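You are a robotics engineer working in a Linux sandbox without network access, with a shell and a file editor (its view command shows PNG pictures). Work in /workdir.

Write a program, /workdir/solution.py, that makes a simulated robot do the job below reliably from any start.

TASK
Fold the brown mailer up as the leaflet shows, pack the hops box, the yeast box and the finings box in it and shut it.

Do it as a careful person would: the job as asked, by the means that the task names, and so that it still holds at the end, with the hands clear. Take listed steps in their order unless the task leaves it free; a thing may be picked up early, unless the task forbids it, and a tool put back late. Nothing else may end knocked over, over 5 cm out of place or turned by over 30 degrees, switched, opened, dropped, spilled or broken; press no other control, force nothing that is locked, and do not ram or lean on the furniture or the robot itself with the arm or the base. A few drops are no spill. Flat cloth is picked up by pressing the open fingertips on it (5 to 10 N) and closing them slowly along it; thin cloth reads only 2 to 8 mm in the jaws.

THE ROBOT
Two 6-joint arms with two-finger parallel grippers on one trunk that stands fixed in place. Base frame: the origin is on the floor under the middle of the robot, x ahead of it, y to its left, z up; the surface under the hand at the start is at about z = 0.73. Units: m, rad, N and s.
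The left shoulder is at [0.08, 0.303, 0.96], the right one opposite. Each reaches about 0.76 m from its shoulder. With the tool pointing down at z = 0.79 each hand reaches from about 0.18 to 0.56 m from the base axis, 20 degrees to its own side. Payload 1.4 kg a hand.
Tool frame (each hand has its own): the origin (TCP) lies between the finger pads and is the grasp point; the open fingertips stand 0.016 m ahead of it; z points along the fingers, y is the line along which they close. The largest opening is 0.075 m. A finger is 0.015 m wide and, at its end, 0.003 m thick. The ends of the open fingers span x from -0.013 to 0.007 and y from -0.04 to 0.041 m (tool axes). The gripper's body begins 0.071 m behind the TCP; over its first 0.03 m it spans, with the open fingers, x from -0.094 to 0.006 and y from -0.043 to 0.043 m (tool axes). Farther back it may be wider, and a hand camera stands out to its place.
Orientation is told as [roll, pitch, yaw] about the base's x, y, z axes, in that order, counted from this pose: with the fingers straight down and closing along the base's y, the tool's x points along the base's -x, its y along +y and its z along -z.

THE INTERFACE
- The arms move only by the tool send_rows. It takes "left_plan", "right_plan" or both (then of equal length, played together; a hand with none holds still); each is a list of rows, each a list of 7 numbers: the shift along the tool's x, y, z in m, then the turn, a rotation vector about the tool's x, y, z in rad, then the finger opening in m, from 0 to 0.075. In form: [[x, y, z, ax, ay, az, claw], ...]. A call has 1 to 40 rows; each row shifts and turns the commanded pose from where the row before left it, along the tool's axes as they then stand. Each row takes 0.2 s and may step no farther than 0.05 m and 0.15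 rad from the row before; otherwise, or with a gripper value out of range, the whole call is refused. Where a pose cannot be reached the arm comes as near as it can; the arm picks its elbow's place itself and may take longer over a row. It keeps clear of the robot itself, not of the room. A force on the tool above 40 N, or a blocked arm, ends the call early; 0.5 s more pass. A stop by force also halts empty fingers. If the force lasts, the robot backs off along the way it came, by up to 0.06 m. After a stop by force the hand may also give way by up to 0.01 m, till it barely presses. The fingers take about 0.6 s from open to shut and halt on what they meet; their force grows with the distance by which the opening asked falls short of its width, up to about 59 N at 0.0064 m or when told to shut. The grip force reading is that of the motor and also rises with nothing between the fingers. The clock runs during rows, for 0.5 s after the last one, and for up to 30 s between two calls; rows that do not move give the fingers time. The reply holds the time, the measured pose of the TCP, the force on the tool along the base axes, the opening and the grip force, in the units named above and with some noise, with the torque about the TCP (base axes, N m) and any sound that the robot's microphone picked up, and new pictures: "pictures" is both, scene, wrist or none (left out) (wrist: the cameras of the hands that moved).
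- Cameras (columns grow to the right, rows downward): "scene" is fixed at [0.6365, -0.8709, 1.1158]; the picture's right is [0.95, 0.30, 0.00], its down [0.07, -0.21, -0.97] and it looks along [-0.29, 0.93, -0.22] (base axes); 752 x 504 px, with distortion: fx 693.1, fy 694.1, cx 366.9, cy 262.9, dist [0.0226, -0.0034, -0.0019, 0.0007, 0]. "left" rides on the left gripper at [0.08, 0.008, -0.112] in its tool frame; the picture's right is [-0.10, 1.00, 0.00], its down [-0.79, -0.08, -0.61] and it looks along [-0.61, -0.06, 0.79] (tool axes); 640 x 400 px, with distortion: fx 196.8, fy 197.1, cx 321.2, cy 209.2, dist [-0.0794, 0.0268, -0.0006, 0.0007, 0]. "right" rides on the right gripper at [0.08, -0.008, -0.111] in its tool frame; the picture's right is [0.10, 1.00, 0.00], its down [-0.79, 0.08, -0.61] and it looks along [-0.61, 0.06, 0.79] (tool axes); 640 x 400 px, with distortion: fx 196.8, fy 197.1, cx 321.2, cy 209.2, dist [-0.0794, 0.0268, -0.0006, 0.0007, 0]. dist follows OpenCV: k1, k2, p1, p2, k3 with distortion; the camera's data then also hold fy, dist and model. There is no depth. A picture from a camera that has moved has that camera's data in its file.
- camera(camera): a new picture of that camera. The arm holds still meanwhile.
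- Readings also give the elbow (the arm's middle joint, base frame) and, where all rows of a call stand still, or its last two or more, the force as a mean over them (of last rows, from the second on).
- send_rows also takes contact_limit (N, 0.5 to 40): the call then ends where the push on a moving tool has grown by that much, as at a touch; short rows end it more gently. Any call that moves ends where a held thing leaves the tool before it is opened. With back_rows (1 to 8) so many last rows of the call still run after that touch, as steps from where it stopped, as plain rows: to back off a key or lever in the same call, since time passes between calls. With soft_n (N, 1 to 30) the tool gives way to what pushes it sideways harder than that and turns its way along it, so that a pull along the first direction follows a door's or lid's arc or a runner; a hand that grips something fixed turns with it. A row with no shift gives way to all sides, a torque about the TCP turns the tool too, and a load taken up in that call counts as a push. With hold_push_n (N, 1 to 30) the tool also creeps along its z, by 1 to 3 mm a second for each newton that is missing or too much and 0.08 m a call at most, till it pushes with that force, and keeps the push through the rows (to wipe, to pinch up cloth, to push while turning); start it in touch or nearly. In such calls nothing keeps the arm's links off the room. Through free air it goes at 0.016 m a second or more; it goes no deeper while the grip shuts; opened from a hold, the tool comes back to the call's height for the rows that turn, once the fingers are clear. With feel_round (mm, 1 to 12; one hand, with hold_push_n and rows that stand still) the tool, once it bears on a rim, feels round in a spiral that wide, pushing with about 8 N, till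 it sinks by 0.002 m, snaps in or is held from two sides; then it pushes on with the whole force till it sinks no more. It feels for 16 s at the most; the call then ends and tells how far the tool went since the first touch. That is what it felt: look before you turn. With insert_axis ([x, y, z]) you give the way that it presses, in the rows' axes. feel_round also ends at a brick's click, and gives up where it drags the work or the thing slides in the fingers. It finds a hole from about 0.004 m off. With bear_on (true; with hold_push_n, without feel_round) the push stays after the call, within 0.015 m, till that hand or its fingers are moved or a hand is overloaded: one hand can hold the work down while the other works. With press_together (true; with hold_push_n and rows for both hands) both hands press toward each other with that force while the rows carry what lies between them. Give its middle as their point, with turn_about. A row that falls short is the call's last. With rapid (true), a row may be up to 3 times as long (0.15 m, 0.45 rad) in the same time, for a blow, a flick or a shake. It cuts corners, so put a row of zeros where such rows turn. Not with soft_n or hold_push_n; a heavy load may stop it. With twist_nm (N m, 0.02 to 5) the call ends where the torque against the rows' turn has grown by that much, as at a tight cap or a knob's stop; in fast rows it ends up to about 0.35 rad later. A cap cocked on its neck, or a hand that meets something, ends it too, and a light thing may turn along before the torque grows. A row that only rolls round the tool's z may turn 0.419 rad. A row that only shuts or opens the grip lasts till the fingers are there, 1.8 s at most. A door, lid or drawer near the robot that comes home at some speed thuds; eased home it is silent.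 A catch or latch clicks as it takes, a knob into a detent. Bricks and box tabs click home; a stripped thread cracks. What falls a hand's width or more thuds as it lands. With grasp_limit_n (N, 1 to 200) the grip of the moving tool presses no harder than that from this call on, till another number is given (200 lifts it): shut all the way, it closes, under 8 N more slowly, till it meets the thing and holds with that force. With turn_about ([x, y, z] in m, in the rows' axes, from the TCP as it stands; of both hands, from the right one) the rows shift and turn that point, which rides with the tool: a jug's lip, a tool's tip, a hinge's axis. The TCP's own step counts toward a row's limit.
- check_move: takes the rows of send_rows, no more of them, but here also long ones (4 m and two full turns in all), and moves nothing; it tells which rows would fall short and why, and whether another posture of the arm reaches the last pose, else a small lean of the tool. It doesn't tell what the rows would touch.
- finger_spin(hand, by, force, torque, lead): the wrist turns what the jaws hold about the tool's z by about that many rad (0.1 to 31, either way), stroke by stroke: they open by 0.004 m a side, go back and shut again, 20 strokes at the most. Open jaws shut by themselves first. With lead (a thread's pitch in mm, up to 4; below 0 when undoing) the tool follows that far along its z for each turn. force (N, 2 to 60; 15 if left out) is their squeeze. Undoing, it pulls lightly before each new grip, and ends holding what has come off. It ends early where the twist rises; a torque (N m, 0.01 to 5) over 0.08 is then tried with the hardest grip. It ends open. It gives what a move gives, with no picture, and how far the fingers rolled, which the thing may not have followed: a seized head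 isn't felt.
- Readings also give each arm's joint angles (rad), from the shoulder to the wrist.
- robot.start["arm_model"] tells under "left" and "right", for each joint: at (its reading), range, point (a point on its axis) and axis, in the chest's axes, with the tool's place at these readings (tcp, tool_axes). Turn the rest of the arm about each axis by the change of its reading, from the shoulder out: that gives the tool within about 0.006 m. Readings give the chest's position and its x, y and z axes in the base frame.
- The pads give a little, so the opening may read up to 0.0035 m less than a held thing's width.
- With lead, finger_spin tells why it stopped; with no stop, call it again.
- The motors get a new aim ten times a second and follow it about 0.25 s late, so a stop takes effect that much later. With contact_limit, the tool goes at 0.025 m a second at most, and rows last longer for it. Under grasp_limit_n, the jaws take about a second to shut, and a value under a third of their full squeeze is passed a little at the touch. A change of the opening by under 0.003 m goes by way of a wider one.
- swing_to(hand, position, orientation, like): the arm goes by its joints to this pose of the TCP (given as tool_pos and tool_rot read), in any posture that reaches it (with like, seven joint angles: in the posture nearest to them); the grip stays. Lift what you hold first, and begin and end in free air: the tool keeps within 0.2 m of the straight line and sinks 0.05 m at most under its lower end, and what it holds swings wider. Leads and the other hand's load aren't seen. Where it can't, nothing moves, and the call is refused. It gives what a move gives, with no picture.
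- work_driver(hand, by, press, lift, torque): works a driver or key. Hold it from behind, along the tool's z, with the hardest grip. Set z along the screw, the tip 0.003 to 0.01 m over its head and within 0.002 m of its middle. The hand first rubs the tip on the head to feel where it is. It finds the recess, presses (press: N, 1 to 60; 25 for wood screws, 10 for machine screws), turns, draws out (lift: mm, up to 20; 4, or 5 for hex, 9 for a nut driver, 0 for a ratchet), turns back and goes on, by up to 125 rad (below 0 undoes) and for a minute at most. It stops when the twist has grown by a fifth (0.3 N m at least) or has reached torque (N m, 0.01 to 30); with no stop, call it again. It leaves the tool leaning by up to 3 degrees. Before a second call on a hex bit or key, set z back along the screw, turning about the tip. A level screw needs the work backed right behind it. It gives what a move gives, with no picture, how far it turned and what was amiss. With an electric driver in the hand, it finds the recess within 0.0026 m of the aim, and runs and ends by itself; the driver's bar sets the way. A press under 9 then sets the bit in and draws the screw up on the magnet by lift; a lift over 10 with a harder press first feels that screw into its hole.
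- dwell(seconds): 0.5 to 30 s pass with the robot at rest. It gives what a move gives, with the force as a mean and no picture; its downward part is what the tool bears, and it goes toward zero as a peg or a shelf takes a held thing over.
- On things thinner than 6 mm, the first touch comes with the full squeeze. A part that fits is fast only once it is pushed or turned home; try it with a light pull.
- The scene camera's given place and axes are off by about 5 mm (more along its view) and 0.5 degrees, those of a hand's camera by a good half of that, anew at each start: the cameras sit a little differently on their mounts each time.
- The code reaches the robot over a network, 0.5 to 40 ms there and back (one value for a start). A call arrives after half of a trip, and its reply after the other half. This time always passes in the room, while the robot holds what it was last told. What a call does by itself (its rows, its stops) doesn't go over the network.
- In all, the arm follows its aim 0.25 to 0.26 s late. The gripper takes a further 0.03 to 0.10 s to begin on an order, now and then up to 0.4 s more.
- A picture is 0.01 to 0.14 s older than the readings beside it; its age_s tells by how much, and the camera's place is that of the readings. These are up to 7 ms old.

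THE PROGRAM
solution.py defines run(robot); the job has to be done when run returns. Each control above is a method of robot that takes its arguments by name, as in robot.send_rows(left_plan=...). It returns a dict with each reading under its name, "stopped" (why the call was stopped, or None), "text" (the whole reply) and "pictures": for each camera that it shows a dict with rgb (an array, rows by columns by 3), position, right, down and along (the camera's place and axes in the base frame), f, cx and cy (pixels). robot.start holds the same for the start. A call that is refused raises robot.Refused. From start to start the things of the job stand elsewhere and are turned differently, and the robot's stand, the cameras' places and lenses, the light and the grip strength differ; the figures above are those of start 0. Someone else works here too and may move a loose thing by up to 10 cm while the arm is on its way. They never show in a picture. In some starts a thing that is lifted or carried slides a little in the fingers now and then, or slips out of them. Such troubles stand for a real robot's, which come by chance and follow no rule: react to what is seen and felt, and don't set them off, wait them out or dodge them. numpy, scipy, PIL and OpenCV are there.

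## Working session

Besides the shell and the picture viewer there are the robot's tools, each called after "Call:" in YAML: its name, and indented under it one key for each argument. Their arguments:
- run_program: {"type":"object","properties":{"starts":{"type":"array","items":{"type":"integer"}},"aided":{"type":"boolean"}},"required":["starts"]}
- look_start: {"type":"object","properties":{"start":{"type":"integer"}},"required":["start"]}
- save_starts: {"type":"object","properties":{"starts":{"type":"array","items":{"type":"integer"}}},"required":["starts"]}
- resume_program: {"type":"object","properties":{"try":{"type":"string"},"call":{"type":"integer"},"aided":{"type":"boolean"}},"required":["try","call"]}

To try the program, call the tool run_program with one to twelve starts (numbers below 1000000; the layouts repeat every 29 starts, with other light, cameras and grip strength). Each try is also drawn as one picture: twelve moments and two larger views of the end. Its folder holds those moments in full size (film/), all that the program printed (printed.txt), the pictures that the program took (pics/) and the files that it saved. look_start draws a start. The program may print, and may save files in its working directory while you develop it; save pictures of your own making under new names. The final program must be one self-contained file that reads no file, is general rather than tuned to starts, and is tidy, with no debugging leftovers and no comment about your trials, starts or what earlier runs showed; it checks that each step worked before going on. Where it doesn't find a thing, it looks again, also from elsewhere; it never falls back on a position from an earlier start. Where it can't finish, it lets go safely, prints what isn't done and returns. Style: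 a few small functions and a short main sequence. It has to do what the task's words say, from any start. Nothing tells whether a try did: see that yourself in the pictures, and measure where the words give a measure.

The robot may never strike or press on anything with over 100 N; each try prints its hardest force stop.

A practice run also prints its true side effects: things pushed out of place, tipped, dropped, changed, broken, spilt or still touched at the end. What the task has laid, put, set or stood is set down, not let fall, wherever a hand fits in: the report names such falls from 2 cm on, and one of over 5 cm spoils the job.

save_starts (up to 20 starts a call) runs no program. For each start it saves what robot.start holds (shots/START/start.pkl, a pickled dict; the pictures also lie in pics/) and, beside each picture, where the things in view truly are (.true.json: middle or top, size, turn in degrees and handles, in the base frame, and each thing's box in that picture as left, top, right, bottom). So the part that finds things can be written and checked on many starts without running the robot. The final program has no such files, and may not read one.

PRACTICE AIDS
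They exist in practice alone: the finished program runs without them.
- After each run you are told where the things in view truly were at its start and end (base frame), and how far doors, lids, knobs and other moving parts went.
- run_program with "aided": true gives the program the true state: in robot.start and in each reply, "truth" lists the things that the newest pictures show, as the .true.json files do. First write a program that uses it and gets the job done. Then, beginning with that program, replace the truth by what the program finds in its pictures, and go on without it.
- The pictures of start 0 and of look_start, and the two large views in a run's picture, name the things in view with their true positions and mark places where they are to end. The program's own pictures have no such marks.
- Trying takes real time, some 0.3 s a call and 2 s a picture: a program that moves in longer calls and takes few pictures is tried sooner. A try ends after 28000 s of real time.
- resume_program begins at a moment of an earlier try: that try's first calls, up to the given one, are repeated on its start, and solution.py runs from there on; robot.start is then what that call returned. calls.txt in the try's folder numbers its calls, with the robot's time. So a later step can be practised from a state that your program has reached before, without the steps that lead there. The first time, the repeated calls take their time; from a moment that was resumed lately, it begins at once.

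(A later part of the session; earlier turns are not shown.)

```bash
cd /workdir && cat src/c_survey.py src/d_moves.py src/e_fold.py
```

```text
# Views of the flat blank: a sideways shift of both hands, then x, y, z, yaw, lean and pitch of the left one.
SURVEY = ((0, -30, 170, 170, 0, -10, 0), (-80, 20, 140, 90, -80, 0, -25), (-90, 60, 140, 130, -40, -20, -20),
          (-70, -30, 140, 80, 20, -30, 0), (0, 30, 150, 70, -90, 10, 0), (80, 80, 150, 90, 0, -25, -15),
          (90, -20, 140, 130, -70, -15, -10), (70, 40, 140, 80, -20, 0, 8), (0, -20, 150, 70, 10, -5, -25),
          (0, 50, 170, 150, -60, 15, 5))


def survey(rig, mailer):
    """Look at the flat blank from many postures, to learn where the hands truly are."""
    anchor = Mailer((np.clip(mailer.place[0], 330, 360), np.clip(mailer.place[1], -50, 50), 0))
    sightings = []
    for shift, u, v, z, *angles in SURVEY:
        stops = {side: anchor.stop(side, u, v + shift * side, z, *angles, opening=75) for side in SIDES}
        rig.move({side: [stop] * 2 for side, stop in stops.items()}, pictures="wrist")
        for picture in rig.pictures():
            camera, covariance, agreeing = place_camera(picture, mailer)
            if agreeing > 80:
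                sightings.append((picture, np.linalg.inv(on_table(*mailer.place)) @ camera, covariance))
    print(len(sightings), calibrate(rig, mailer, sightings))


# ---------------------------------------------------------------- basic moves

TRAVEL_HEIGHT = 130


def way_to(rig, side, stop, height=TRAVEL_HEIGHT):
    """Stops that lead up, across and down to a stop."""
    now = rig.arms[side].stop
    return [at_height(now, max(now[2], height)), at_height(stop, max(stop[2], height)), stop]


def travel(rig, stops, height=TRAVEL_HEIGHT, **options):
    return rig.move({side: way_to(rig, side, stop, height) for side, stop in stops.items()}, **options)


def rest_stop(side):
    return Mailer((0, 0, 0)).stop(side, 330, 290, 170, -35, 0, -10, 75)


def across(mailer, side, u, v, yaw=0, finger=1, pitch=-15):
    """Stops for a finger that works across the crease at (u, v): so far out from it, so high, leaning so."""
    out = hand_axes(yaw, 0, 0)[:2, 1] * finger

    def stop(distance, z, lean, opening=0, inward=0, down=0):
        return mailer.stop(side, *((u, v) + out * distance), z, yaw, lean * finger, pitch, opening, finger,
                           (*(-out * inward), -down))
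    return stop


def land(rig, stops, height=TRAVEL_HEIGHT):
    """Set the fingertips down at these stops; how much higher than expected each hand finds its ground."""
    travel(rig, {side: at_height(stop, stop[2] + 10) for side, stop in stops.items()}, height)
    rig.move({side: [np.r_[at_height(stop, stop[2] - 0.5)[:7], 0, 0, -4]] for side, stop in stops.items()}, speed=20)
    return {side: np.eye(10)[2] * (rig.arms[side].tip[2, 3] - stop[2]) for side, stop in stops.items()}


def lift_edge(rig, side, flap, length, hold, angle=44, force=10):
    """Bend a flap up off the table by friction on its edge, while the other hand holds the card down."""
    def stop(turn, down):
        return flap(length * cos(turn), length * sin(turn) + 1, 0.6 * turn - 11, 60, force * cos(turn),
                    force * sin(turn) + down) + ground[side]

    ground = land(rig, {side: flap(length + 3, 1, -11, 70), -side: hold})
    rig.move({side: [flap(length - 3, 1, -11, 60, 3, 6) + ground[side], stop(0, 7)], -side: [hold + ground[-side]] * 2})
    rig.move({side: [stop(0, down) for down in (5, 3, 1, -1)]
              + [stop(turn, -1) for turn in (2, 5, *np.linspace(9, angle, 7))]}, speed=30)
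    show(rig, D.m, "lifted", side)
    rig.move({side: [flap(length, length * sin(angle), -11, 70), flap(length + 15, length * sin(angle), -11, 70)]})
    return ground


def hold_down(rig, side, hold, height=TRAVEL_HEIGHT):
    rig.move({side: [hold + land(rig, {side: hold}, height)[side]]})


# ---------------------------------------------------------------- folding

TIPPING_PLACE = (410, 0, 0)
WORK_PLACE = (360, 0, 0)


def slide(rig, mailer, place):
    """Drag the blank toward a place, under the fingertips of both hands."""
    def stop(side, at, z, push=(0, 0, 0)):
        return np.r_[Mailer(at).stop(side, 0, 135, z, -50, 0, -10)[:7], push]

    def drag(side):
        way = (stop(side, place, 0) - stop(side, mailer.place, 0))[:2]
        push = (*(way * 4 / (np.linalg.norm(way) + 3)), -5)
        return [stop(side, at, 4, push) + ground[side] for at in np.linspace(mailer.place, beyond, 5)] + [
            stop(side, beyond, 5), stop(side, beyond, 30)]

    beyond = mailer.place + 1.3 * (np.array(place) - mailer.place)
    ground = land(rig, {side: stop(side, mailer.place, 4) for side in SIDES})
    rig.move({side: drag(side) for side in SIDES}, speed=70)


def at_lid(mailer, side, wall, lid, along, v, lean, pitch, opening, under=0, push=(0, 0, 0)):
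    """A stop for jaws that come at the lid from its side, for these slopes of back wall and lid.

    Lean and pitch count as if the lid lay flat; the lower pad is so far under its outer face."""
    u = 61.4 + 69 * cos(wall) + along * cos(lid) + (under + 1.5) * sin(lid)
    z = 1.5 + 69 * sin(wall) + along * sin(lid) - (under + 1.5) * cos(lid)
    angles = Rotation.from_euler("YXY", (-lid, lean, pitch), degrees=True).as_euler("ZXY", degrees=True)
    return mailer.stop(side, u, v, z, *angles, opening, 1, push)


def raise_lid(rig, mailer, side):
    """Lift a wing's edge, slide a finger under it, raise the lid by it and take the wing in the jaws."""
    def under_wing(turn):
        lean, pitch = np.interp(turn, (10, 55), (-62, -75)), np.interp(turn, (10, 55), (-15, 25))
        return at_lid(mailer, side, turn, turn, 76, 96, lean, pitch, 50, -3)

    hold = mailer.stop(-side, 200, 115, 4, -20, -8, -32, push=(0, 0, -17))
    lift_edge(rig, side, across(mailer, side, 200, 87, pitch=-32), 61, hold, 40)
    rig.move({-side: [at_height(hold, 40)]}, pictures="both")
    show(rig, mailer, "wing")
    hold = on_base(mailer, -side, -8)
    ground = land(rig, {side: at_lid(mailer, side, 0, 0, 76, 157, -62, -15, 50, -3.5), -side: hold}, 50)
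    rig.move({side: [at_lid(mailer, side, 0, 0, 76, v, -62, -15, 50, -4.5) + ground[side] for v in (157, 98)],
              -side: [hold + ground[-side]] * 2}, speed=50)
    rig.move({side: [under_wing(turn) for turn in np.linspace(5, 58, 8)] + [holding_wing(mailer, side, 53, 60, 15)] * 5})
    show(rig, mailer, "pinched", side)


def holding_wing(mailer, side, wall, lid, wing, force=0):
    push = (-force * sin(wall), 0, force * cos(wall))
    return opened(at_lid(mailer, side, wall, lid, 76, 96, wing - 90, 25, 3, -9 * sin(wing), push), 0)


def on_base(mailer, side, u):
    return mailer.stop(side, u, 65, 4.5, -90, 0, -30, 66, push=(0, 0, -11))


def on_side_flap(mailer, side):
    return mailer.stop(side, 10, 195, 5, -80, 0, -35, 66, push=(0, 0, -12))


def stand_back_wall(rig, mailer, side):
    """By the wing, fold the back wall far over, from where it springs back nearly upright."""
    hold_down(rig, -side, on_side_flap(mailer, -side), 25)
    rig.move({side: [holding_wing(mailer, side, *step) for step in
                     ((70, 70, 12, 2), (90, 90, 5, 2), (108, 108, -5, 3), (122, 114, -15, 4), (138, 106, -15, 6))]}, speed=60)
    rig.wait(10)
    rig.move({side: [rig.arms[side].stop]}, pictures="both")
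    show(rig, mailer, "over %s" % rig.reply[SIDE_NAME[side] + "_ft_force"], side)
    rig.move({side: [holding_wing(mailer, side, wall, wall, -5) for wall in (120, 100, 82)]})
    rig.move({side: [opened(rig.arms[side].stop, 75)] * 3 + [at_lid(mailer, side, 82, 82, 110, 175, -85, 20, 75, 36)]})


def raise_front_wall(rig, mailer, side):
    """Tip the blank back by its lid, take the front wall between open jaws and bend it up with them."""
    def tipping(slope, off=0):
        return on_lid(mailer, -side, slope, slope + mailer.folds["lid"], 60, 55, off)

    def flap(*where):
        return across(mailer, side, -61.4, 50, -90, -1, -28)(*where)

    def holding(turn):
        return flap(50 * cos(turn), 2 + 50 * sin(turn), turn - 90)

    wall = mailer.folds["back"]
    travel(rig, {-side: tipping(wall, 25), side: flap(79, 18, -28, 75)})
    rig.move({-side: [tipping(slope) for slope in np.linspace(wall, 45, 4)]}, speed=60, pictures="both")
    show(rig, mailer, "tipped", -side)
    rig.move({side: [flap(68, 17, -32, 75), flap(42, 19, -38, 75)]
              + [flap(*blend(opening, {0: (27, 36), 40: (41, 21), 75: (42, 19)}), -38, opening)
                 for opening in (66, 57, 48, 40, 32, 24, 16, 8, 0, 0, 0)]}, speed=100, pictures="both")
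    show(rig, mailer, "pinched", side)
    rig.move({-side: [tipping(60), tipping(wall, 25), rest_stop(-side)], side: [holding(55)] * 3}, speed=100)
    mailer.place = np.array(WORK_PLACE, float)
    rig.move({side: [holding(turn) for turn in (80, 95, 108)]}, speed=60, pictures="both")
    show(rig, mailer, "bent", side)
    rig.wait(4)
    rig.move({side: [holding(80), holding(60)] + [flap(35, 42, -30, 20)] * 2 + [flap(45, 85, -20, 20)]}, speed=100)


def stand_front_wall(rig, mailer, side, force=7):
    """Fold the front wall far over, from where it springs back upright."""
    def behind(turn, force=0):
        return flap(56 * cos(turn) + 5 * sin(turn), 1.5 + 56 * sin(turn) - 4 * cos(turn), -10, 0,
                    force * sin(turn + 20), -force * cos(turn + 20))

    flap = across(mailer, side, -61.4, 22, -90, -1, -20)
    slope = mailer.folds["front"]
    travel(rig, {side: flap(69 * cos(slope) + 20, 54 * sin(slope) - 8, -4)}, 90)
    rig.move({side: [behind(turn, 2 * (turn > 80)) for turn in np.linspace(slope - 10, 130, 9)]
              + [behind(140, force)]}, speed=60)
    rig.wait(10)
    rig.move({side: [behind(140, force)]}, pictures="both")
    show(rig, mailer, "over %s" % rig.reply[SIDE_NAME[side] + "_ft_force"], side, -side)
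    rig.move({side: [behind(turn) for turn in (135, 115, 95, 72)] + [at_height(behind(72), 100)]}, speed=100, pictures="both")
    show(rig, mailer, "stood")


def astride(mailer, side):
    """A stop that presses the card down on both sides of where a side's ears stand."""
    return mailer.stop(side, 0, 88, 4.5, 0, 1, -18, 66, push=(0, 0, -11))


def fold_back_ear(rig, mailer, side):
    """Sweep a back ear round to its wall, from where it springs back square."""
    def beside_ear(turn, radius=46):
        out, inward = radius * cos(turn) + 4.5 * sin(turn), radius * sin(turn) - 4.5 * cos(turn)
        u, z = 61.4 + 20 * cos(wall) - inward * sin(wall), 1.5 + 20 * sin(wall) + inward * cos(wall)
        return mailer.stop(side, u, 95 + out, max(z, 16), *blend(turn, {0: (5, -55, -10), 140: (30, -30, -22)}))

    wall = mailer.folds["back"]
    travel(rig, {side: beside_ear(-15, 90)}, 90)
    rig.move({side: [beside_ear(turn) for turn in np.linspace(-25, 156, 13)]}, speed=100, pictures="both")
    show(rig, mailer, "ear", side)
    rig.wait(7)
    rig.move({side: [beside_ear(turn) for turn in (140, 120, 100, 80)] + [beside_ear(65, 70), at_height(beside_ear(70, 85), 90)]})


def fold_front_ear(rig, mailer, side):
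    """Take a front ear in the jaws, turn it round to its wall and back till it stands square."""
    def on_ear(turn, opening=0, height=46):
        yaw = 90 - max(turn, 25)
        out, inward = 36 * cos(turn), 36 * sin(turn)
        u, z = inward * sin(wall) - height * cos(wall) - 61.4, 1.5 + inward * cos(wall) + height * sin(wall)
        angles = Rotation.from_euler("YZY", (wall - 90, yaw, -12), degrees=True).as_euler("ZXY", degrees=True)
        return mailer.stop(side, u, 95 + out, z, *angles, opening)

    wall = min(mailer.folds["front"], 84)
    travel(rig, {side: on_ear(5, 60, 85)}, 100)
    rig.move({side: [on_ear(5, 60), on_ear(10, 30), on_ear(20, 10)] + [on_ear(25)] * 2
              + [on_ear(turn) for turn in np.linspace(40, 160, 9)]}, speed=100, pictures="both")
    show(rig, mailer, "ear", side)
    rig.wait(7)
    rig.move({side: [on_ear(turn) for turn in np.linspace(145, 88, 5)] + [on_ear(88, 40)] * 3 + [on_ear(88, 40, 90)]})


def on_lid(mailer, side, wall, lid, along, v, off=0):
    """A stop for fingertips on the lid's inner face, or so far off it, for these slopes of back wall and lid."""
    u, z = 57 + 69 * cos(wall) + along * cos(lid) - off * sin(lid), 3 + 69 * sin(wall) + along * sin(lid) + off * cos(lid)
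    return mailer.stop(side, u, v, z, -45, 0, -40)


def roll_side(rig, mailer, side):
    """Raise a side flap and roll it over the ears till its tabs click, while the other hand holds the lid."""
    def under_flap(turn, force=0.6):
        lean, below, opening = blend(turn, {15: (-52, 20, 0), 35: (-44, 14, 0), 60: (-35, 6, 50), 85: (-22, 3, 70)})
        return mailer.stop(side, -3, 98.3 + 127 * cos(turn) + below * sin(turn), 1.5 + 127 * sin(turn) - below * cos(turn),
                           0, lean, -25, opening, -1, (0, -force * sin(turn), force * cos(turn)))

    def on_inner_wall(turn):
        lean, opening, radius = blend(turn, {110: (-20, 70, 52), 150: (-12, 70, 44), 180: (-18, 68, 42),
                                             200: (-14, 56, 46), 225: (-7, 44, 48), 250: (0, 28, 50), 270: (0, 10, 52)})
        return mailer.stop(side, -3, 91.3 + radius * cos(turn) + 2 * sin(turn), 70.5 + radius * sin(turn) - 3 * cos(turn),
                           0, lean, -28, opening, -1, (0, -1.5 * max(sin(turn), 0), 2 * cos(turn)))

    def on_wall(z, opening=0, force=0):
        return mailer.stop(side, -3, 96, z, 0, 0, -28, opening, push=(0, 0, -force))

    hold = rig.arms[-side].stop
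    travel(rig, {side: mailer.stop(side, -3, 262, 20, 0, -52, -25)}, 100)
    rig.move({-side: [at_lid(mailer, -side, 88, 80, 95, 83, -90, 16, 0, -1.5)]}, speed=60, pictures="both")
    show(rig, mailer, "tilted", -side)
    rig.move({side: [under_flap(16, 0)]}, speed=80)
    rig.move({side: [under_flap(26), under_flap(32)], -side: [at_height(hold, hold[2]), hold]}, speed=60, pictures="both")
    show(rig, mailer, "under", -side)
    rig.move({side: [under_flap(turn) for turn in np.linspace(40, 95, 8)]}, speed=100)
    rig.move({side: [on_inner_wall(turn) for turn in (110, 130, 150, 170, *np.linspace(185, 265, 10))] + [on_wall(17)] * 5},
             speed=50, pictures="both", grasp_limit_n=25)
    show(rig, mailer, "pinch", side)
    rig.move({side: [on_wall(17, 0, 16)]}, pictures="both")
    show(rig, mailer, "down %s" % rig.reply[SIDE_NAME[side] + "_ft_force"], side)
    rig.move({side: [on_wall(17, 40)] * 3 + [on_wall(90, 40)]}, pictures="both", grasp_limit_n=200)
    show(rig, mailer, "free", side)
    for force in (6, 12):
        hold_down(rig, side, mailer.stop(side, -12, 92.5, 73.5, 0, 0, -20, push=(0, 0, -force)), 90)
        rig.move({side: [rig.arms[side].stop]}, pictures="both")
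        show(rig, mailer, "top %s" % rig.reply[SIDE_NAME[side] + "_ft_force"], side)
    rig.move({side: [on_wall(110)]}, pictures="both")
    show(rig, mailer, "free", side)


def holding_lid(mailer, side, wall, lid, push=(0, 0, 0)):
    return at_lid(mailer, side, wall, lid, 90, 58, -90, 25, 0, -1.5, push)


def around_lid(mailer, side, wall, lid, v, opening):
    """A stop for jaws that have the lid's plane midway between them."""
    place = at_lid(mailer, side, wall, lid, 90, v, -90, 25, 0, -1.5)[:3]
    angles = at_lid(mailer, side, wall, 84 - opening / 10, 90, v, opening / 7 - 90, 25, 0)[3:6]
    return np.r_[place, angles, opening, 0, 0, 0]


def hold_by_lid(rig, mailer, side):
    """Take the lid in the jaws, stand the back wall upright and press the mailer on the table by it."""
    slopes = {0: (90, 84), 75: (mailer.folds["back"], mailer.folds["back"] + mailer.folds["lid"])}
    travel(rig, {side: around_lid(mailer, side, *slopes[75], 170, 75)})
    rig.move({side: [around_lid(mailer, side, *blend(opening, slopes), 58, opening)
                     for opening in (*np.linspace(75, 0, 8), 0, 0)]}, speed=120)
    mailer.place = np.array(WORK_PLACE, float)
    rig.move({side: [holding_lid(mailer, side, 90, 84), holding_lid(mailer, side, 89, 82, (0, 0, -9))]}, speed=60, pictures="both")
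    mailer.folds.update(back=90, lid=-8)
    show(rig, mailer, "lid held", side)


def release_lid(rig, mailer, side):
    rig.move({side: [holding_lid(mailer, side, 86, 84)] + [around_lid(mailer, side, 84, 82, 58, 75)] * 2
              + [around_lid(mailer, side, 78, 74, v, 75) for v in (70, 170)]})
```

```bash
cd /workdir && cat src/f_pack.py src/g_shut.py src/z_dev.py; cat dev/x10.py dev/x15.py dev/x16.py
```

```text
# ---------------------------------------------------------------- packing

# Each box's length, width and height, and where along v it goes in the mailer.
BOXES = {"hops": (74, 48, 17, 51), "finings": (56, 38, 16, -56), "yeast": (64, 44, 16, -5)}


def pick(rig, side, name, place):
    """Take a box across its width; the pitch at which the hand holds it."""
    arm = rig.arms[side]
    heading = np.degrees(np.arctan2(place[1] - arm.foot[1, 3], place[0] - arm.foot[0, 3]))
    yaw = heading + (place[2] - heading + 90) % 180 - 90
    grasps = [np.r_[place[:2], 5, yaw, 0, pitch, 75, 0, 0, 0] for pitch in (-25, -30, -35, -40)]
    grasp = next(stop for stop in grasps if arm.room(at_height(stop, 45)) > 0.1)
    aside = np.r_[min(grasp[0], 520), 330 * side, 60, grasp[3:]]
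    rig.move({side: [rest_stop(side), aside, at_height(grasp, 45), at_height(grasp, 22)]})
    rig.move({side: [grasp]}, speed=30)
    rig.move({side: [opened(grasp, 0)] * 6}, grasp_limit_n=20)
    rig.move({side: [opened(at_height(grasp, 40), 0), opened(at_height(aside, 40), 0)]}, pictures="both")
    return grasp[5]


def put_in(rig, mailer, side, name, pitch):
    """Set the box that a hand holds down in the mailer."""
    def inside(z, opening=0):
        rise = max(z - 20, 0)
        return mailer.stop(side, -6 - 0.6 * (pitch + 25) - 0.1 * rise, (v - sin(lean) * rise) * side, z, 0, lean * side, pitch, opening)

    _, width, _, v = BOXES[name]
    lean = v / 5
    low = 8 + abs(sin(lean)) * width / 2
    rig.move({side: [mailer.stop(side, -30, 240, 50, 0, 0, pitch), mailer.stop(side, -35, 220, 105, 0, 0, pitch),
                     mailer.stop(side, -35, v * side * 0.7, 105, 0, lean * side, pitch), inside(90), inside(30)]})
    rig.move({side: [inside(low)]}, speed=30, pictures="both")
    show(rig, mailer, "in %s" % rig.reply[SIDE_NAME[side] + "_ft_force"], side)
    rig.move({side: [inside(low, width + 5)] * 3 + [inside(30, width + 5), inside(95, width)]}, speed=80, grasp_limit_n=200)


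# ---------------------------------------------------------------- shutting

SHUTTING_PLACE = (400, 0, 0)


def tuck_wings(rig, mailer):
    """Take both wings in the jaws, turn them in and lower the lid till the side walls hold them."""
    def on_wings(*steps):
        return {side: [mailer.stop_on(side, dict(back=90, lid=lid, wing=wing), (210 + 0.77 * off, 127 + 0.64 * off, 1.5),
                                      (0, -90, 54), opening, push=(0, 0, -force))
                       for lid, wing, off, opening, force in steps] for side in SIDES}

    lid = mailer.folds["lid"] + mailer.folds["back"] - 90
    travel(rig, {side: stops[0] for side, stops in on_wings((lid, 10, 60, 60, 0)).items()})
    rig.move(on_wings(*[(lid, 10, 0, opening, 0) for opening in (60, 30, 0, 0, 0, 0)]), speed=100, pictures="both")
    show(rig, mailer, "wings pinched", *SIDES)
    mailer.place = np.array(SHUTTING_PLACE, float)
    rig.move(on_wings(*[(lid, wing, 0, 0, 3) for wing in (25, 50)], (-3, 75, 0, 0, 3), (3, 94, 0, 0, 3)), speed=80, pictures="both")
    show(rig, mailer, "turned", *SIDES)
    rig.move(on_wings(*[(lid, 94, 0, 0, 3) for lid in (12, 20, 30, 40)]), speed=50, pictures="both")
    rig.wait(6)
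    show(rig, mailer, "lowered", *SIDES)
    rig.move(on_wings(*[(35, 88, 0, opening, 0) for opening in (0, 20, 20, 20)], (30, 88, 45, 20, 0), (25, 50, 55, 20, 0)), pictures="both")
    show(rig, mailer, "free", *SIDES)


def around_wing(mailer, side, lid=33, off=0, lean=-90, opening=62, force=0):
    """A stop for jaws with the lid on one pad, or so far off it, and the edge of its wing on the other."""
    return mailer.stop_on(side, dict(back=90, lid=lid), (202, 72, -off), (0, lean, 20), opening, 1, (0, 0, -force))


def hold_by_wing(rig, mailer, side):
    """Take the half shut lid and its wing between the jaws."""
    travel(rig, {side: around_wing(mailer, side, mailer.folds["lid"], 20, -108, 75)})
    rig.move({side: [around_wing(mailer, side, lean=lean, opening=75) for lean in (-106, -100, -90)]
              + [opened(around_wing(mailer, side), 50)] * 4 + [opened(around_wing(mailer, side, force=7), 50)]},
             speed=60, grasp_limit_n=20, pictures="both")
    show(rig, mailer, "wing held", side)


def shut_lid(rig, mailer, side):
    """With one finger on the tuck flap and one on the lid, lead the flap in behind the front wall."""
    def astride_crease(lid, tuck, along, lean, gap, on_flap=0, on_lid=0):
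        opening = np.clip((along * sin(tuck) + 1.5 * (1 - cos(tuck)) + gap) / cos(lid - lean), 30, 75)
        u = 61.4 - 119.7 * sin(lid) - along * sin(lid + tuck) + 1.5 * cos(lid + tuck)
        z = 70.5 + 119.7 * cos(lid) + along * cos(lid + tuck) + 1.5 * sin(lid + tuck)
        push = (-on_flap * cos(lid + tuck) - on_lid * cos(lid), 0, -on_flap * sin(lid + tuck) - on_lid * sin(lid))
        return mailer.stop(side, u, 32, z, -90, lean, -30, opening, -1, push)

    def on_top(lid, lean, opening, force=2):
        return mailer.stop(side, 61.4 - 88 * sin(lid) + 1.5 * cos(lid), 32, 72 + 88 * cos(lid), -90, lean, -30, opening, 1, (0, 0, -force))

    hold_by_wing(rig, mailer, -side)
    travel(rig, {side: astride_crease(33, -25, 52, -15, 20)}, 245)
    for steps in (((33, -3, 51, -15, 20, 0), (33, 14, 51, -15, 20, 4), (33, 27, 50, -15, 20, 4.5), (33, 40, 50, -12, 20, 4.5)),
                  ((33, 55, 49, -3, 20, 4.5), (33, 70, 48, 8, 20, 4.5)),
                  ((33, 90, 46, 12, 12, 5), (33, 110, 44, 10, 6, 5)),
                  ((33, 121, 43, 8, 4, 5), (33, 132, 42, 8, 0, 5))):
        rig.move({side: [astride_crease(*step) for step in steps]}, speed=60, pictures="both")
        show(rig, mailer, "tuck %d" % steps[-1][1], side, -side)
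    if D.folds["tuck"] < 100: return
    rig.wait(6)
    rig.move({side: [astride_crease(33, 130, 42, 8, 0, 0, 1)]})
    rig.move({-side: [around_wing(mailer, -side, lean=lean, opening=75) for lean in (-90, -90, -100, -106)]
              + [around_wing(mailer, -side, 33, 20, -108, 75), rest_stop(-side)]}, pictures="both")
    show(rig, mailer, "alone", side)
    for steps in (((44, 129, 41, 17, 0, 0, 3), (55, 128, 40, 26, 0, 0, 3)), ((66, 122, 37, 30, 0, 0, 3), (71, 108, 30, 24, 0, 0, 3))):
        rig.move({side: [astride_crease(*step) for step in steps]}, speed=60, pictures="both")
        show(rig, mailer, "lid %d" % steps[-1][0], side)
    rig.move({side: [on_top(72, 12, 55), on_top(76, 3, 65), on_top(84, 0, 70), on_top(92, 0, 70, 3)]}, speed=40, pictures="both")
    show(rig, mailer, "pressed %s" % rig.reply[SIDE_NAME[side] + "_ft_force"], side)
    rig.wait(8)
    rig.move({side: [on_top(84, 0, 70, 0), at_height(on_top(84, 0, 70), 140)]}, speed=60, pictures="both")
    show(rig, mailer, "free", side)

# ---- dev
LOCAL=False
import os,pickle,time,traceback
np.set_printoptions(precision=1,suppress=True,linewidth=220)
START=int(os.getcwd().split('start')[-1].split('/')[0]) if 'start' in os.getcwd() else -1
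TN={'front wall':'front','back wall':'back','lid':'lid','tuck flap':'tuck'}
for _s in SIDES:
    for _a,_b in (('front ear','front ear'),('back ear','back ear'),('outer wall','outer'),('wall top','top'),('inner wall','inner'),('lid wing','wing')): TN[SIDE_NAME[_s]+' '+_a]=(_b,_s)
def short(k): return k[:2].upper() if isinstance(k,str) else SIDE_NAME[k[1]][0]+''.join(w[0] for w in k[0].split())
class D:
    log=[];folds=dict.fromkeys(PANELS,0.0);place=np.zeros(3);tilt=0;z=0;sounds=[];n=0;things={};seen=set()
_take=Rig.take
def take(self,reply):
    _take(self,reply);D.n+=1
    if 'truth' in reply:
        D.seen=set()
        for t in reply['truth']:
            n=t['name'].replace('brown mailer ','');D.things[n]=t
            if n in TN: D.folds[TN[n]]=t['now'];D.seen.add(TN[n])
            if n=='brown mailer': D.place=np.array([t['centre'][0]*1000,t['centre'][1]*1000,(t['yaw']+270)%360-180]);D.tilt=t['tilt'];D.z=t['centre'][2]*1000-731
    extra=[l for l in reply['text'].split('\n') if l and not l.startswith(('t:','left_','right_','chest','left joints','right joints','stops so far'))]
    if extra: print('   #%d'%D.n,' / '.join(extra)[:200])
    D.log.append(dict(n=D.n,t=reply['t'],folds=dict(D.folds),place=D.place,tilt=D.tilt,z=D.z,pictures=[p for p in self.pictures() if not p.__dict__.pop('logs') is None],tips={s:a.tip for s,a in self.arms.items()},stops={s:a.stop for s,a in self.arms.items()},lag={s:a.aim-a.q for s,a in self.arms.items()},opening={s:a.opening for s,a in self.arms.items()},force={s:reply[a.name+'_ft_force'] for s,a in self.arms.items()},things=dict(D.things)))
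Rig.take=take
def show(rig,m,tag,*sides):
    M=np.linalg.inv(on_table(*m.place));out=[]
    for s in sides:
        a=rig.arms[s];out.append('%s e%s w%.1f'%(a.name[0],(M[:3,:3]@(a.tip[:3,3]-a.stop[:3])).round(0).astype(int),a.opening))
    d=np.r_[carry(M,[*D.place[:2],0])[:2],D.place[2]-m.place[2]].round(0).astype(int)
    print(D.n,tag,*out,'m',d,*(['tilt',D.tilt,'z%.0f'%D.z] if D.tilt or abs(D.z)>1 else []),' '.join('%s%s%.0f'%(short(k),'=' if k in D.seen else '~',v) for k,v in D.folds.items() if abs(v)>0.9 and not (min(D.folds['inner',1],D.folds['inner',-1])>80 and k[0] in ('front ear','back ear','outer','top','inner') and abs(v-90)<8)))
def keep(rig,m):
    if not LOCAL: pickle.dump(({s:a.__dict__ for s,a in rig.arms.items()},D.folds,m.__dict__),open('/workdir/cache/state_%d_%d.pkl'%(START,D.n),'wb'));print('kept',D.n)


def restore(robot,n):
    rig=Rig(robot);m=Mailer((0,0,0));A,D.folds,m.__dict__=pickle.load(open('/workdir/cache/state_%d_%d.pkl'%(START,n),'rb'))
    for s in SIDES: rig.arms[s].__dict__.update(A[s])
    D.n=n-1;rig.take(robot.start);return rig,m


def sync(m): m.place=D.place.copy();m.folds=dict(D.folds)
def begin(robot):
    rig=Rig(robot);D.n=-1;rig.take(robot.start);m=Mailer(D.place)
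    for s in sorted(SIDES,key=lambda s:-s*rig.arms[s].stop[1]): rig.swing(s,np.array([340,260*s,180,0,0,0,75.,0,0,0]))
    f='/workdir/cache/cal_%d.pkl'%START
    if os.path.exists(f):
        tr,m.place=pickle.load(open(f,'rb'))
        for s in SIDES: rig.arms[s].trim=tr[s]
    else:
        survey(rig,m)
        G=on_table(*D.place)@np.linalg.inv(on_table(*m.place[:2],D.place[2]))
        for a in rig.arms.values(): a.trim[6:8]+=G[:2,3]
        m.place[:2]=D.place[:2]
        pickle.dump(({s:a.trim for s,a in rig.arms.items()},m.place),open(f,'wb'))
    return rig,m
def run(robot):
    try: trial(robot)
    except Exception: traceback.print_exc()
    pickle.dump(D.log,open('log.pkl','wb')) if False else pickle.dump([{**e,'pictures':[dict(rgb=p.rgb,lens=p.lens,distortion=p.distortion,mount=p.camera(),name=p.arm.name if p.arm else 'scene') for p in e['pictures']]} for e in D.log],open('log.pkl','wb'))


def look(rig,m,tag='look'):
    rig.move({s:[at_height(rig.arms[s].stop,max(rig.arms[s].stop[2],100)),m.stop(s,-70,200,190,-50,0,-35,75)] for s in SIDES},pictures='both');show(rig,m,tag);sync(m)
def trial(robot):
    rig,m=begin(robot);D.m=m;s=1
    slide(rig,m,(325,0,0));look(rig,m)
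    raise_lid(rig,m,s)
    if rig.arms[s].opening<0.5: return
    stand_back_wall(rig,m,s);look(rig,m)
    slide(rig,m,TIPPING_PLACE);look(rig,m);keep(rig,m)
    raise_front_wall(rig,m,-s);look(rig,m);keep(rig,m)
    if m.folds['front']<20: return
    hold_by_lid(rig,m,s);keep(rig,m)
    for F in (7,12,17):
        stand_front_wall(rig,m,-s,F);m.folds=dict(D.folds);keep(rig,m)
        if m.folds['front']<65: return
    release_lid(rig,m,s);look(rig,m);keep(rig,m)
    for s in SIDES:
        hold_down(rig,s,astride(m,s))
        fold_back_ear(rig,m,-s);fold_front_ear(rig,m,-s);look(rig,m);keep(rig,m)
def trial(robot):
    rig,m=restore(robot,84)
    D.m=m;s=-1
    roll_side(rig,m,-s);release_lid(rig,m,s);look(rig,m);keep(rig,m)
    if m.folds['outer',1]<85: return
    s=1;hold_by_lid(rig,m,s);keep(rig,m);roll_side(rig,m,-s);release_lid(rig,m,s);look(rig,m);keep(rig,m)
def boxes(m): print('   ',' '.join('%s %s z%.0f y%.0f t%d'%(n,carry(np.linalg.inv(on_table(*D.place)),np.array(t['centre'])*1000)[:2].round(),t['centre'][2]*1000-730,t['yaw'],t['tilt']) for n in BOXES for t in [D.things[n+' box']]))
def trial(robot):
    if LOCAL: robot.erect();robot.start=robot.reply();rig,m=begin(robot);look(rig,m)
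    else: rig,m=restore(robot,125)
    if not LOCAL or OPT['boxes']==1:
      for n in BOXES:
        t=D.things[n+' box'];p=np.r_[np.array(t['centre'][:2])*1000,t['yaw']];s=1 if p[1]>0 else -1
        pitch=pick(rig,s,n,p);show(rig,m,'picked',s);boxes(m);put_in(rig,m,s,n,pitch);look(rig,m);boxes(m)
      keep(rig,m)
    tuck_wings(rig,m);look(rig,m);keep(rig,m)
    if m.folds['wing',1]<80 or m.folds['wing',-1]<80: return
    shut_lid(rig,m,1);look(rig,m);rig.wait(15);look(rig,m)
```

```bash
cd /workdir/dev && cat common.py load.py t9.py pics.py ed.py par; wc sim.py; ls ../runs | tail -20; ls ../runs/048*; cat ../shots/6/pics/*scene*.true.json | head -c 2500
```

```text
import json,pickle,numpy as np,cv2
def truth(s):
    T={}
    for c in ('scene','left','right'):
        for t in json.load(open(f'/workdir/shots/{s}/pics/000_{c}.true.json'))['things']:
            T.setdefault(t['name'],t)
    return T
def start(s): return pickle.load(open(f'/workdir/shots/{s}/start.pkl','rb'))
def save(name,rgb): cv2.imwrite('/workdir/v/'+name,np.ascontiguousarray(rgb[...,::-1]) if rgb.ndim==3 else rgb)
def tile(ims,n):
    h=max(i.shape[0] for i in ims);w=max(i.shape[1] for i in ims)
    out=np.zeros((h*((len(ims)+n-1)//n),w*n,3),np.uint8)
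    for k,i in enumerate(ims): out[k//n*h:k//n*h+i.shape[0],k%n*w:k%n*w+i.shape[1]]=i
    return out
from scipy.spatial.transform import Rotation as Rot
np.set_printoptions(precision=4,suppress=True,linewidth=200)
def camR(p): return np.array([p['right'],p['down'],p['along']]).T
def K(p): return np.array([[p['f'],0,p['cx']],[0,p['fy'],p['cy']],[0,0,1.]])
def proj(p,X,R=None,t=None):
    R=camR(p) if R is None else R; t=np.array(p['position']) if t is None else t
    c=(X-t)@R; z=np.maximum(c[...,2],1e-4); x=c[...,0]/z; y=c[...,1]/z; r=x*x+y*y; k1,k2,p1,p2,k3=p['dist']
    g=1+k1*r+k2*r*r
    return np.stack([p['f']*(x*g+2*p1*x*y+p2*(r+2*x*x))+p['cx'],p['fy']*(y*g+p1*(r+2*y*y)+2*p2*x*y)+p['cy']],-1)
def frame(T):
    m=T['brown mailer']; return np.array([*m['centre'][:2],0.73]),Rot.from_euler('z',m['yaw']+90,degrees=True).as_matrix()
def ortho(p,o,M,sc=2,U=(-150,330),V=(-260,260),z=3,R=None,t=None):
    u=np.arange(U[1],U[0],-1/sc);v=np.arange(V[1],V[0],-1/sc); uu,vv=np.meshgrid(u,v,indexing='ij')
    X=o+np.stack([uu,vv,np.full_like(uu,z)],-1)@M.T/1000
    q=proj(p,X,R,t).astype(np.float32)
    return cv2.remap(p['rgb'],q[...,0],q[...,1],cv2.INTER_CUBIC)
import glob,pickle,time,sys,os
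os.environ.setdefault('OMP_NUM_THREADS','1');os.environ.setdefault('OPENBLAS_NUM_THREADS','1')
for _f in sorted(glob.glob('/workdir/src/[a-y]_*.py')): exec(compile(open(_f).read(),_f,'exec'))
np.set_printoptions(precision=2,suppress=True,linewidth=220)
from common import truth,start,save,tile
def true_place(T):
    m=T['brown mailer']; return np.array([m['centre'][0]*1000,m['centre'][1]*1000,(m['yaw']+90+180)%360-180])
from load import *
class R: pass
def rig_of(s):
    r=R();r.start=start(s);return Rig(r)
def top(p,step=4,z=0,cam=None):
    x,y=np.meshgrid(np.arange(950,0,-step),np.arange(650,-650,-step),indexing='ij');X=np.stack([x,y,0*x+z],-1).astype(float);cam=p.camera() if cam is None else cam
    q=p.project(cam,X).astype(np.float32);ok=p.shows(q)&((X-cam[:3,3])@cam[:3,2]>20)
    return cv2.remap(p.rgb,q[...,0],q[...,1],cv2.INTER_LINEAR)*ok[...,None]
if __name__=='__main__':
    ims=[]
    for s in range(29):
        P=rig_of(s).pictures();im=top([p for p in P if p.arm and p.arm.side==eval(sys.argv[1])][0]).astype(np.uint8)
        cv2.putText(im,str(s),(4,16),0,.6,(255,255,0),2)
        for x in (200,600,700): cv2.line(im,(150,(950-x)//4),(175,(950-x)//4),(255,0,0),1)
        ims.append(im)
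    save('a.png',tile(ims,6))
"""python pics.py RUN "[calls]" cam cols [crop x0,y0,x1,y1] [scale]"""
import sys,glob,pickle,cv2,numpy as np
from common import save,tile
r=sorted(glob.glob('/workdir/runs/%s*'%sys.argv[1]))[-1];L=pickle.load(open(r+'/log.pkl','rb'));calls=eval(sys.argv[2]);ims=[]
for e in L:
    for p in e['pictures']:
        if (calls is None or e['n'] in calls) and p['name'] in sys.argv[3]:
            im=p['rgb'].copy()
            if len(sys.argv)>5 and p['name']=='scene': x0,y0,x1,y1=eval(sys.argv[5]);im=im[y0:y1,x0:x1]
            sc=float(sys.argv[6]) if len(sys.argv)>6 else 1
            im=cv2.resize(im,None,fx=sc,fy=sc,interpolation=cv2.INTER_AREA if sc<1 else cv2.INTER_CUBIC)
            if ims: im=cv2.resize(im,ims[0].shape[1::-1])
            cv2.putText(im,'%d %s'%(e['n'],p['name'][0]),(4,16),0,.6,(255,255,0),2);ims.append(im)
save('a.png',tile(ims,int(sys.argv[4])))
def sub(f,*pairs):
    f='/workdir/'+f;s=open(f).read()
    for a,b in zip(pairs[::2],pairs[1::2]):
        assert a in s,a
        s=s.replace(a,b)
    open(f,'w').write(s)
def func(f,name,new):
    "replace a top-level def/class"
    import re
    f='/workdir/'+f;s=open(f).read();m=re.search(r'^(def|class) %s\b.*?(?=^\S|\Z)'%name,s,re.S|re.M)
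    s=s[:m.start()]+(new.strip()+'\n\n\n' if new else '')+s[m.end():] if m else s.rstrip()+'\n\n\n'+new.strip()
    open(f,'w').write(s.rstrip()+'\n')
#!/bin/bash
# ./par "common args" "opts1" "opts2" ...
c=$1;shift;i=0
for o in "$@"; do i=$((i+1)); (echo "== $o"; python sim.py $c $o 2>&1 | cut -c1-230 | grep -v "^   #.*wing [0-9]$") > /tmp/o_$i & [ $((i%2)) = 0 ] && wait; done; wait; cat /tmp/o_*; rm /tmp/o_*
  163   772 13980 sim.py
029_start6
030_start6
031_start6
032_start6
033_start6
034_start6
035_start6
036_start6
037_start6
038_start6
039_start6
040_start6
041_start6
042_start6
043_start6
044_start6
045_start6
046_start6
047_start6
048_start6
calls.txt
film
film.png
log.pkl
pics
printed.txt
solution.py
{"time_s": 0.0, "things": [{"name": "brown mailer", "centre": [0.391, -0.047, 0.731], "size": [0.196, 0.123, 0.003], "yaw": -92.0, "tilt": 0, "foot_top_z": [0.73, 0.733], "box": [327, 318, 453, 389]}, {"name": "hops box", "centre": [0.602, 0.195, 0.738], "size": [0.074, 0.048, 0.017], "yaw": -26.0, "tilt": 0, "foot_top_z": [0.73, 0.747], "box": [102, 397, 191, 454]}, {"name": "brown mailer inside", "top": [0.395, -0.047, 0.733], "size": [0.152, 0.096], "yaw": -92.0}, {"name": "yeast box", "centre": [0.543, -0.317, 0.738], "size": [0.064, 0.044, 0.016], "yaw": -75.0, "tilt": 0, "foot_top_z": [0.73, 0.746], "box": [316, 265, 344, 285]}, {"name": "finings box", "centre": [0.689, -0.358, 0.738], "size": [0.056, 0.038, 0.016], "yaw": -34.0, "tilt": 0, "foot_top_z": [0.73, 0.746], "box": [236, 254, 273, 273]}, {"name": "brown mailer right inner wall", "centre": [0.383, -0.255, 0.731], "handles": [[0.382, -0.281, 0.731]], "moves": "turns", "axis": [-1.0, 0.04, 0.0], "pivot": [0.384, -0.221, 0.731], "now": 0.0, "shut_open": [90.0, 0.0], "box": [379, 287, 459, 307]}, {"name":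 "brown mailer right wall top", "centre": [0.385, -0.218, 0.731], "moves": "turns", "axis": [-1.0, 0.04, 0.0], "pivot": [0.385, -0.214, 0.731], "now": 0.0, "shut_open": [90.0, 0.0], "box": [379, 300, 457, 308]}, {"name": "brown mailer right front ear", "centre": [0.292, -0.166, 0.731], "handles": [[0.295, -0.188, 0.731]], "moves": "turns", "axis": [-1.0, 0.04, 0.0], "pivot": [0.291, -0.138, 0.731], "now": -0.0, "shut_open": [90.0, 0.0], "box": [455, 312, 502, 330]}, {"name": "brown mailer right outer wall", "centre": [0.386, -0.18, 0.731], "moves": "turns", "axis": [-1.0, 0.04, 0.0], "pivot": [0.387, -0.145, 0.731], "now": 0.0, "shut_open": [90.0, 0.0], "box": [366, 302, 459, 326]}, {"name": "brown mailer left front ear", "centre": [0.301, 0.079, 0.731], "handles": [[0.306, 0.101, 0.731]], "moves": "turns", "axis": [1.0, -0.04, 0.0], "pivot": [0.298, 0.052, 0.731], "now": -0.0, "shut_open": [90.0, 0.0], "box": [430, 388, 495, 420]}, {"name": "brown mailer right back ear", "centre": [0.481, -0.173, 0.731], "handles": [[0.476, -0.195, 0.731]], "moves": "turns", "axis": [-1.0, 0.04, 0.0], "pivot": [0.484, -0.146, 0.731], "now": 0.0, "shut_open": [90.0, 0.0], "box": [320, 302, 371, 319]}, {"name": "brown mailer front wall", "centre": [0.295, -0.043, 0.731], "moves": "turns", "axis": [0.04, 1.0, 0.0], "pivot": [0.33, -0.045, 0.731], "now": 0.0, "shut_open": [90.0, 0.0], "box": [434, 326, 504, 396]},
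```

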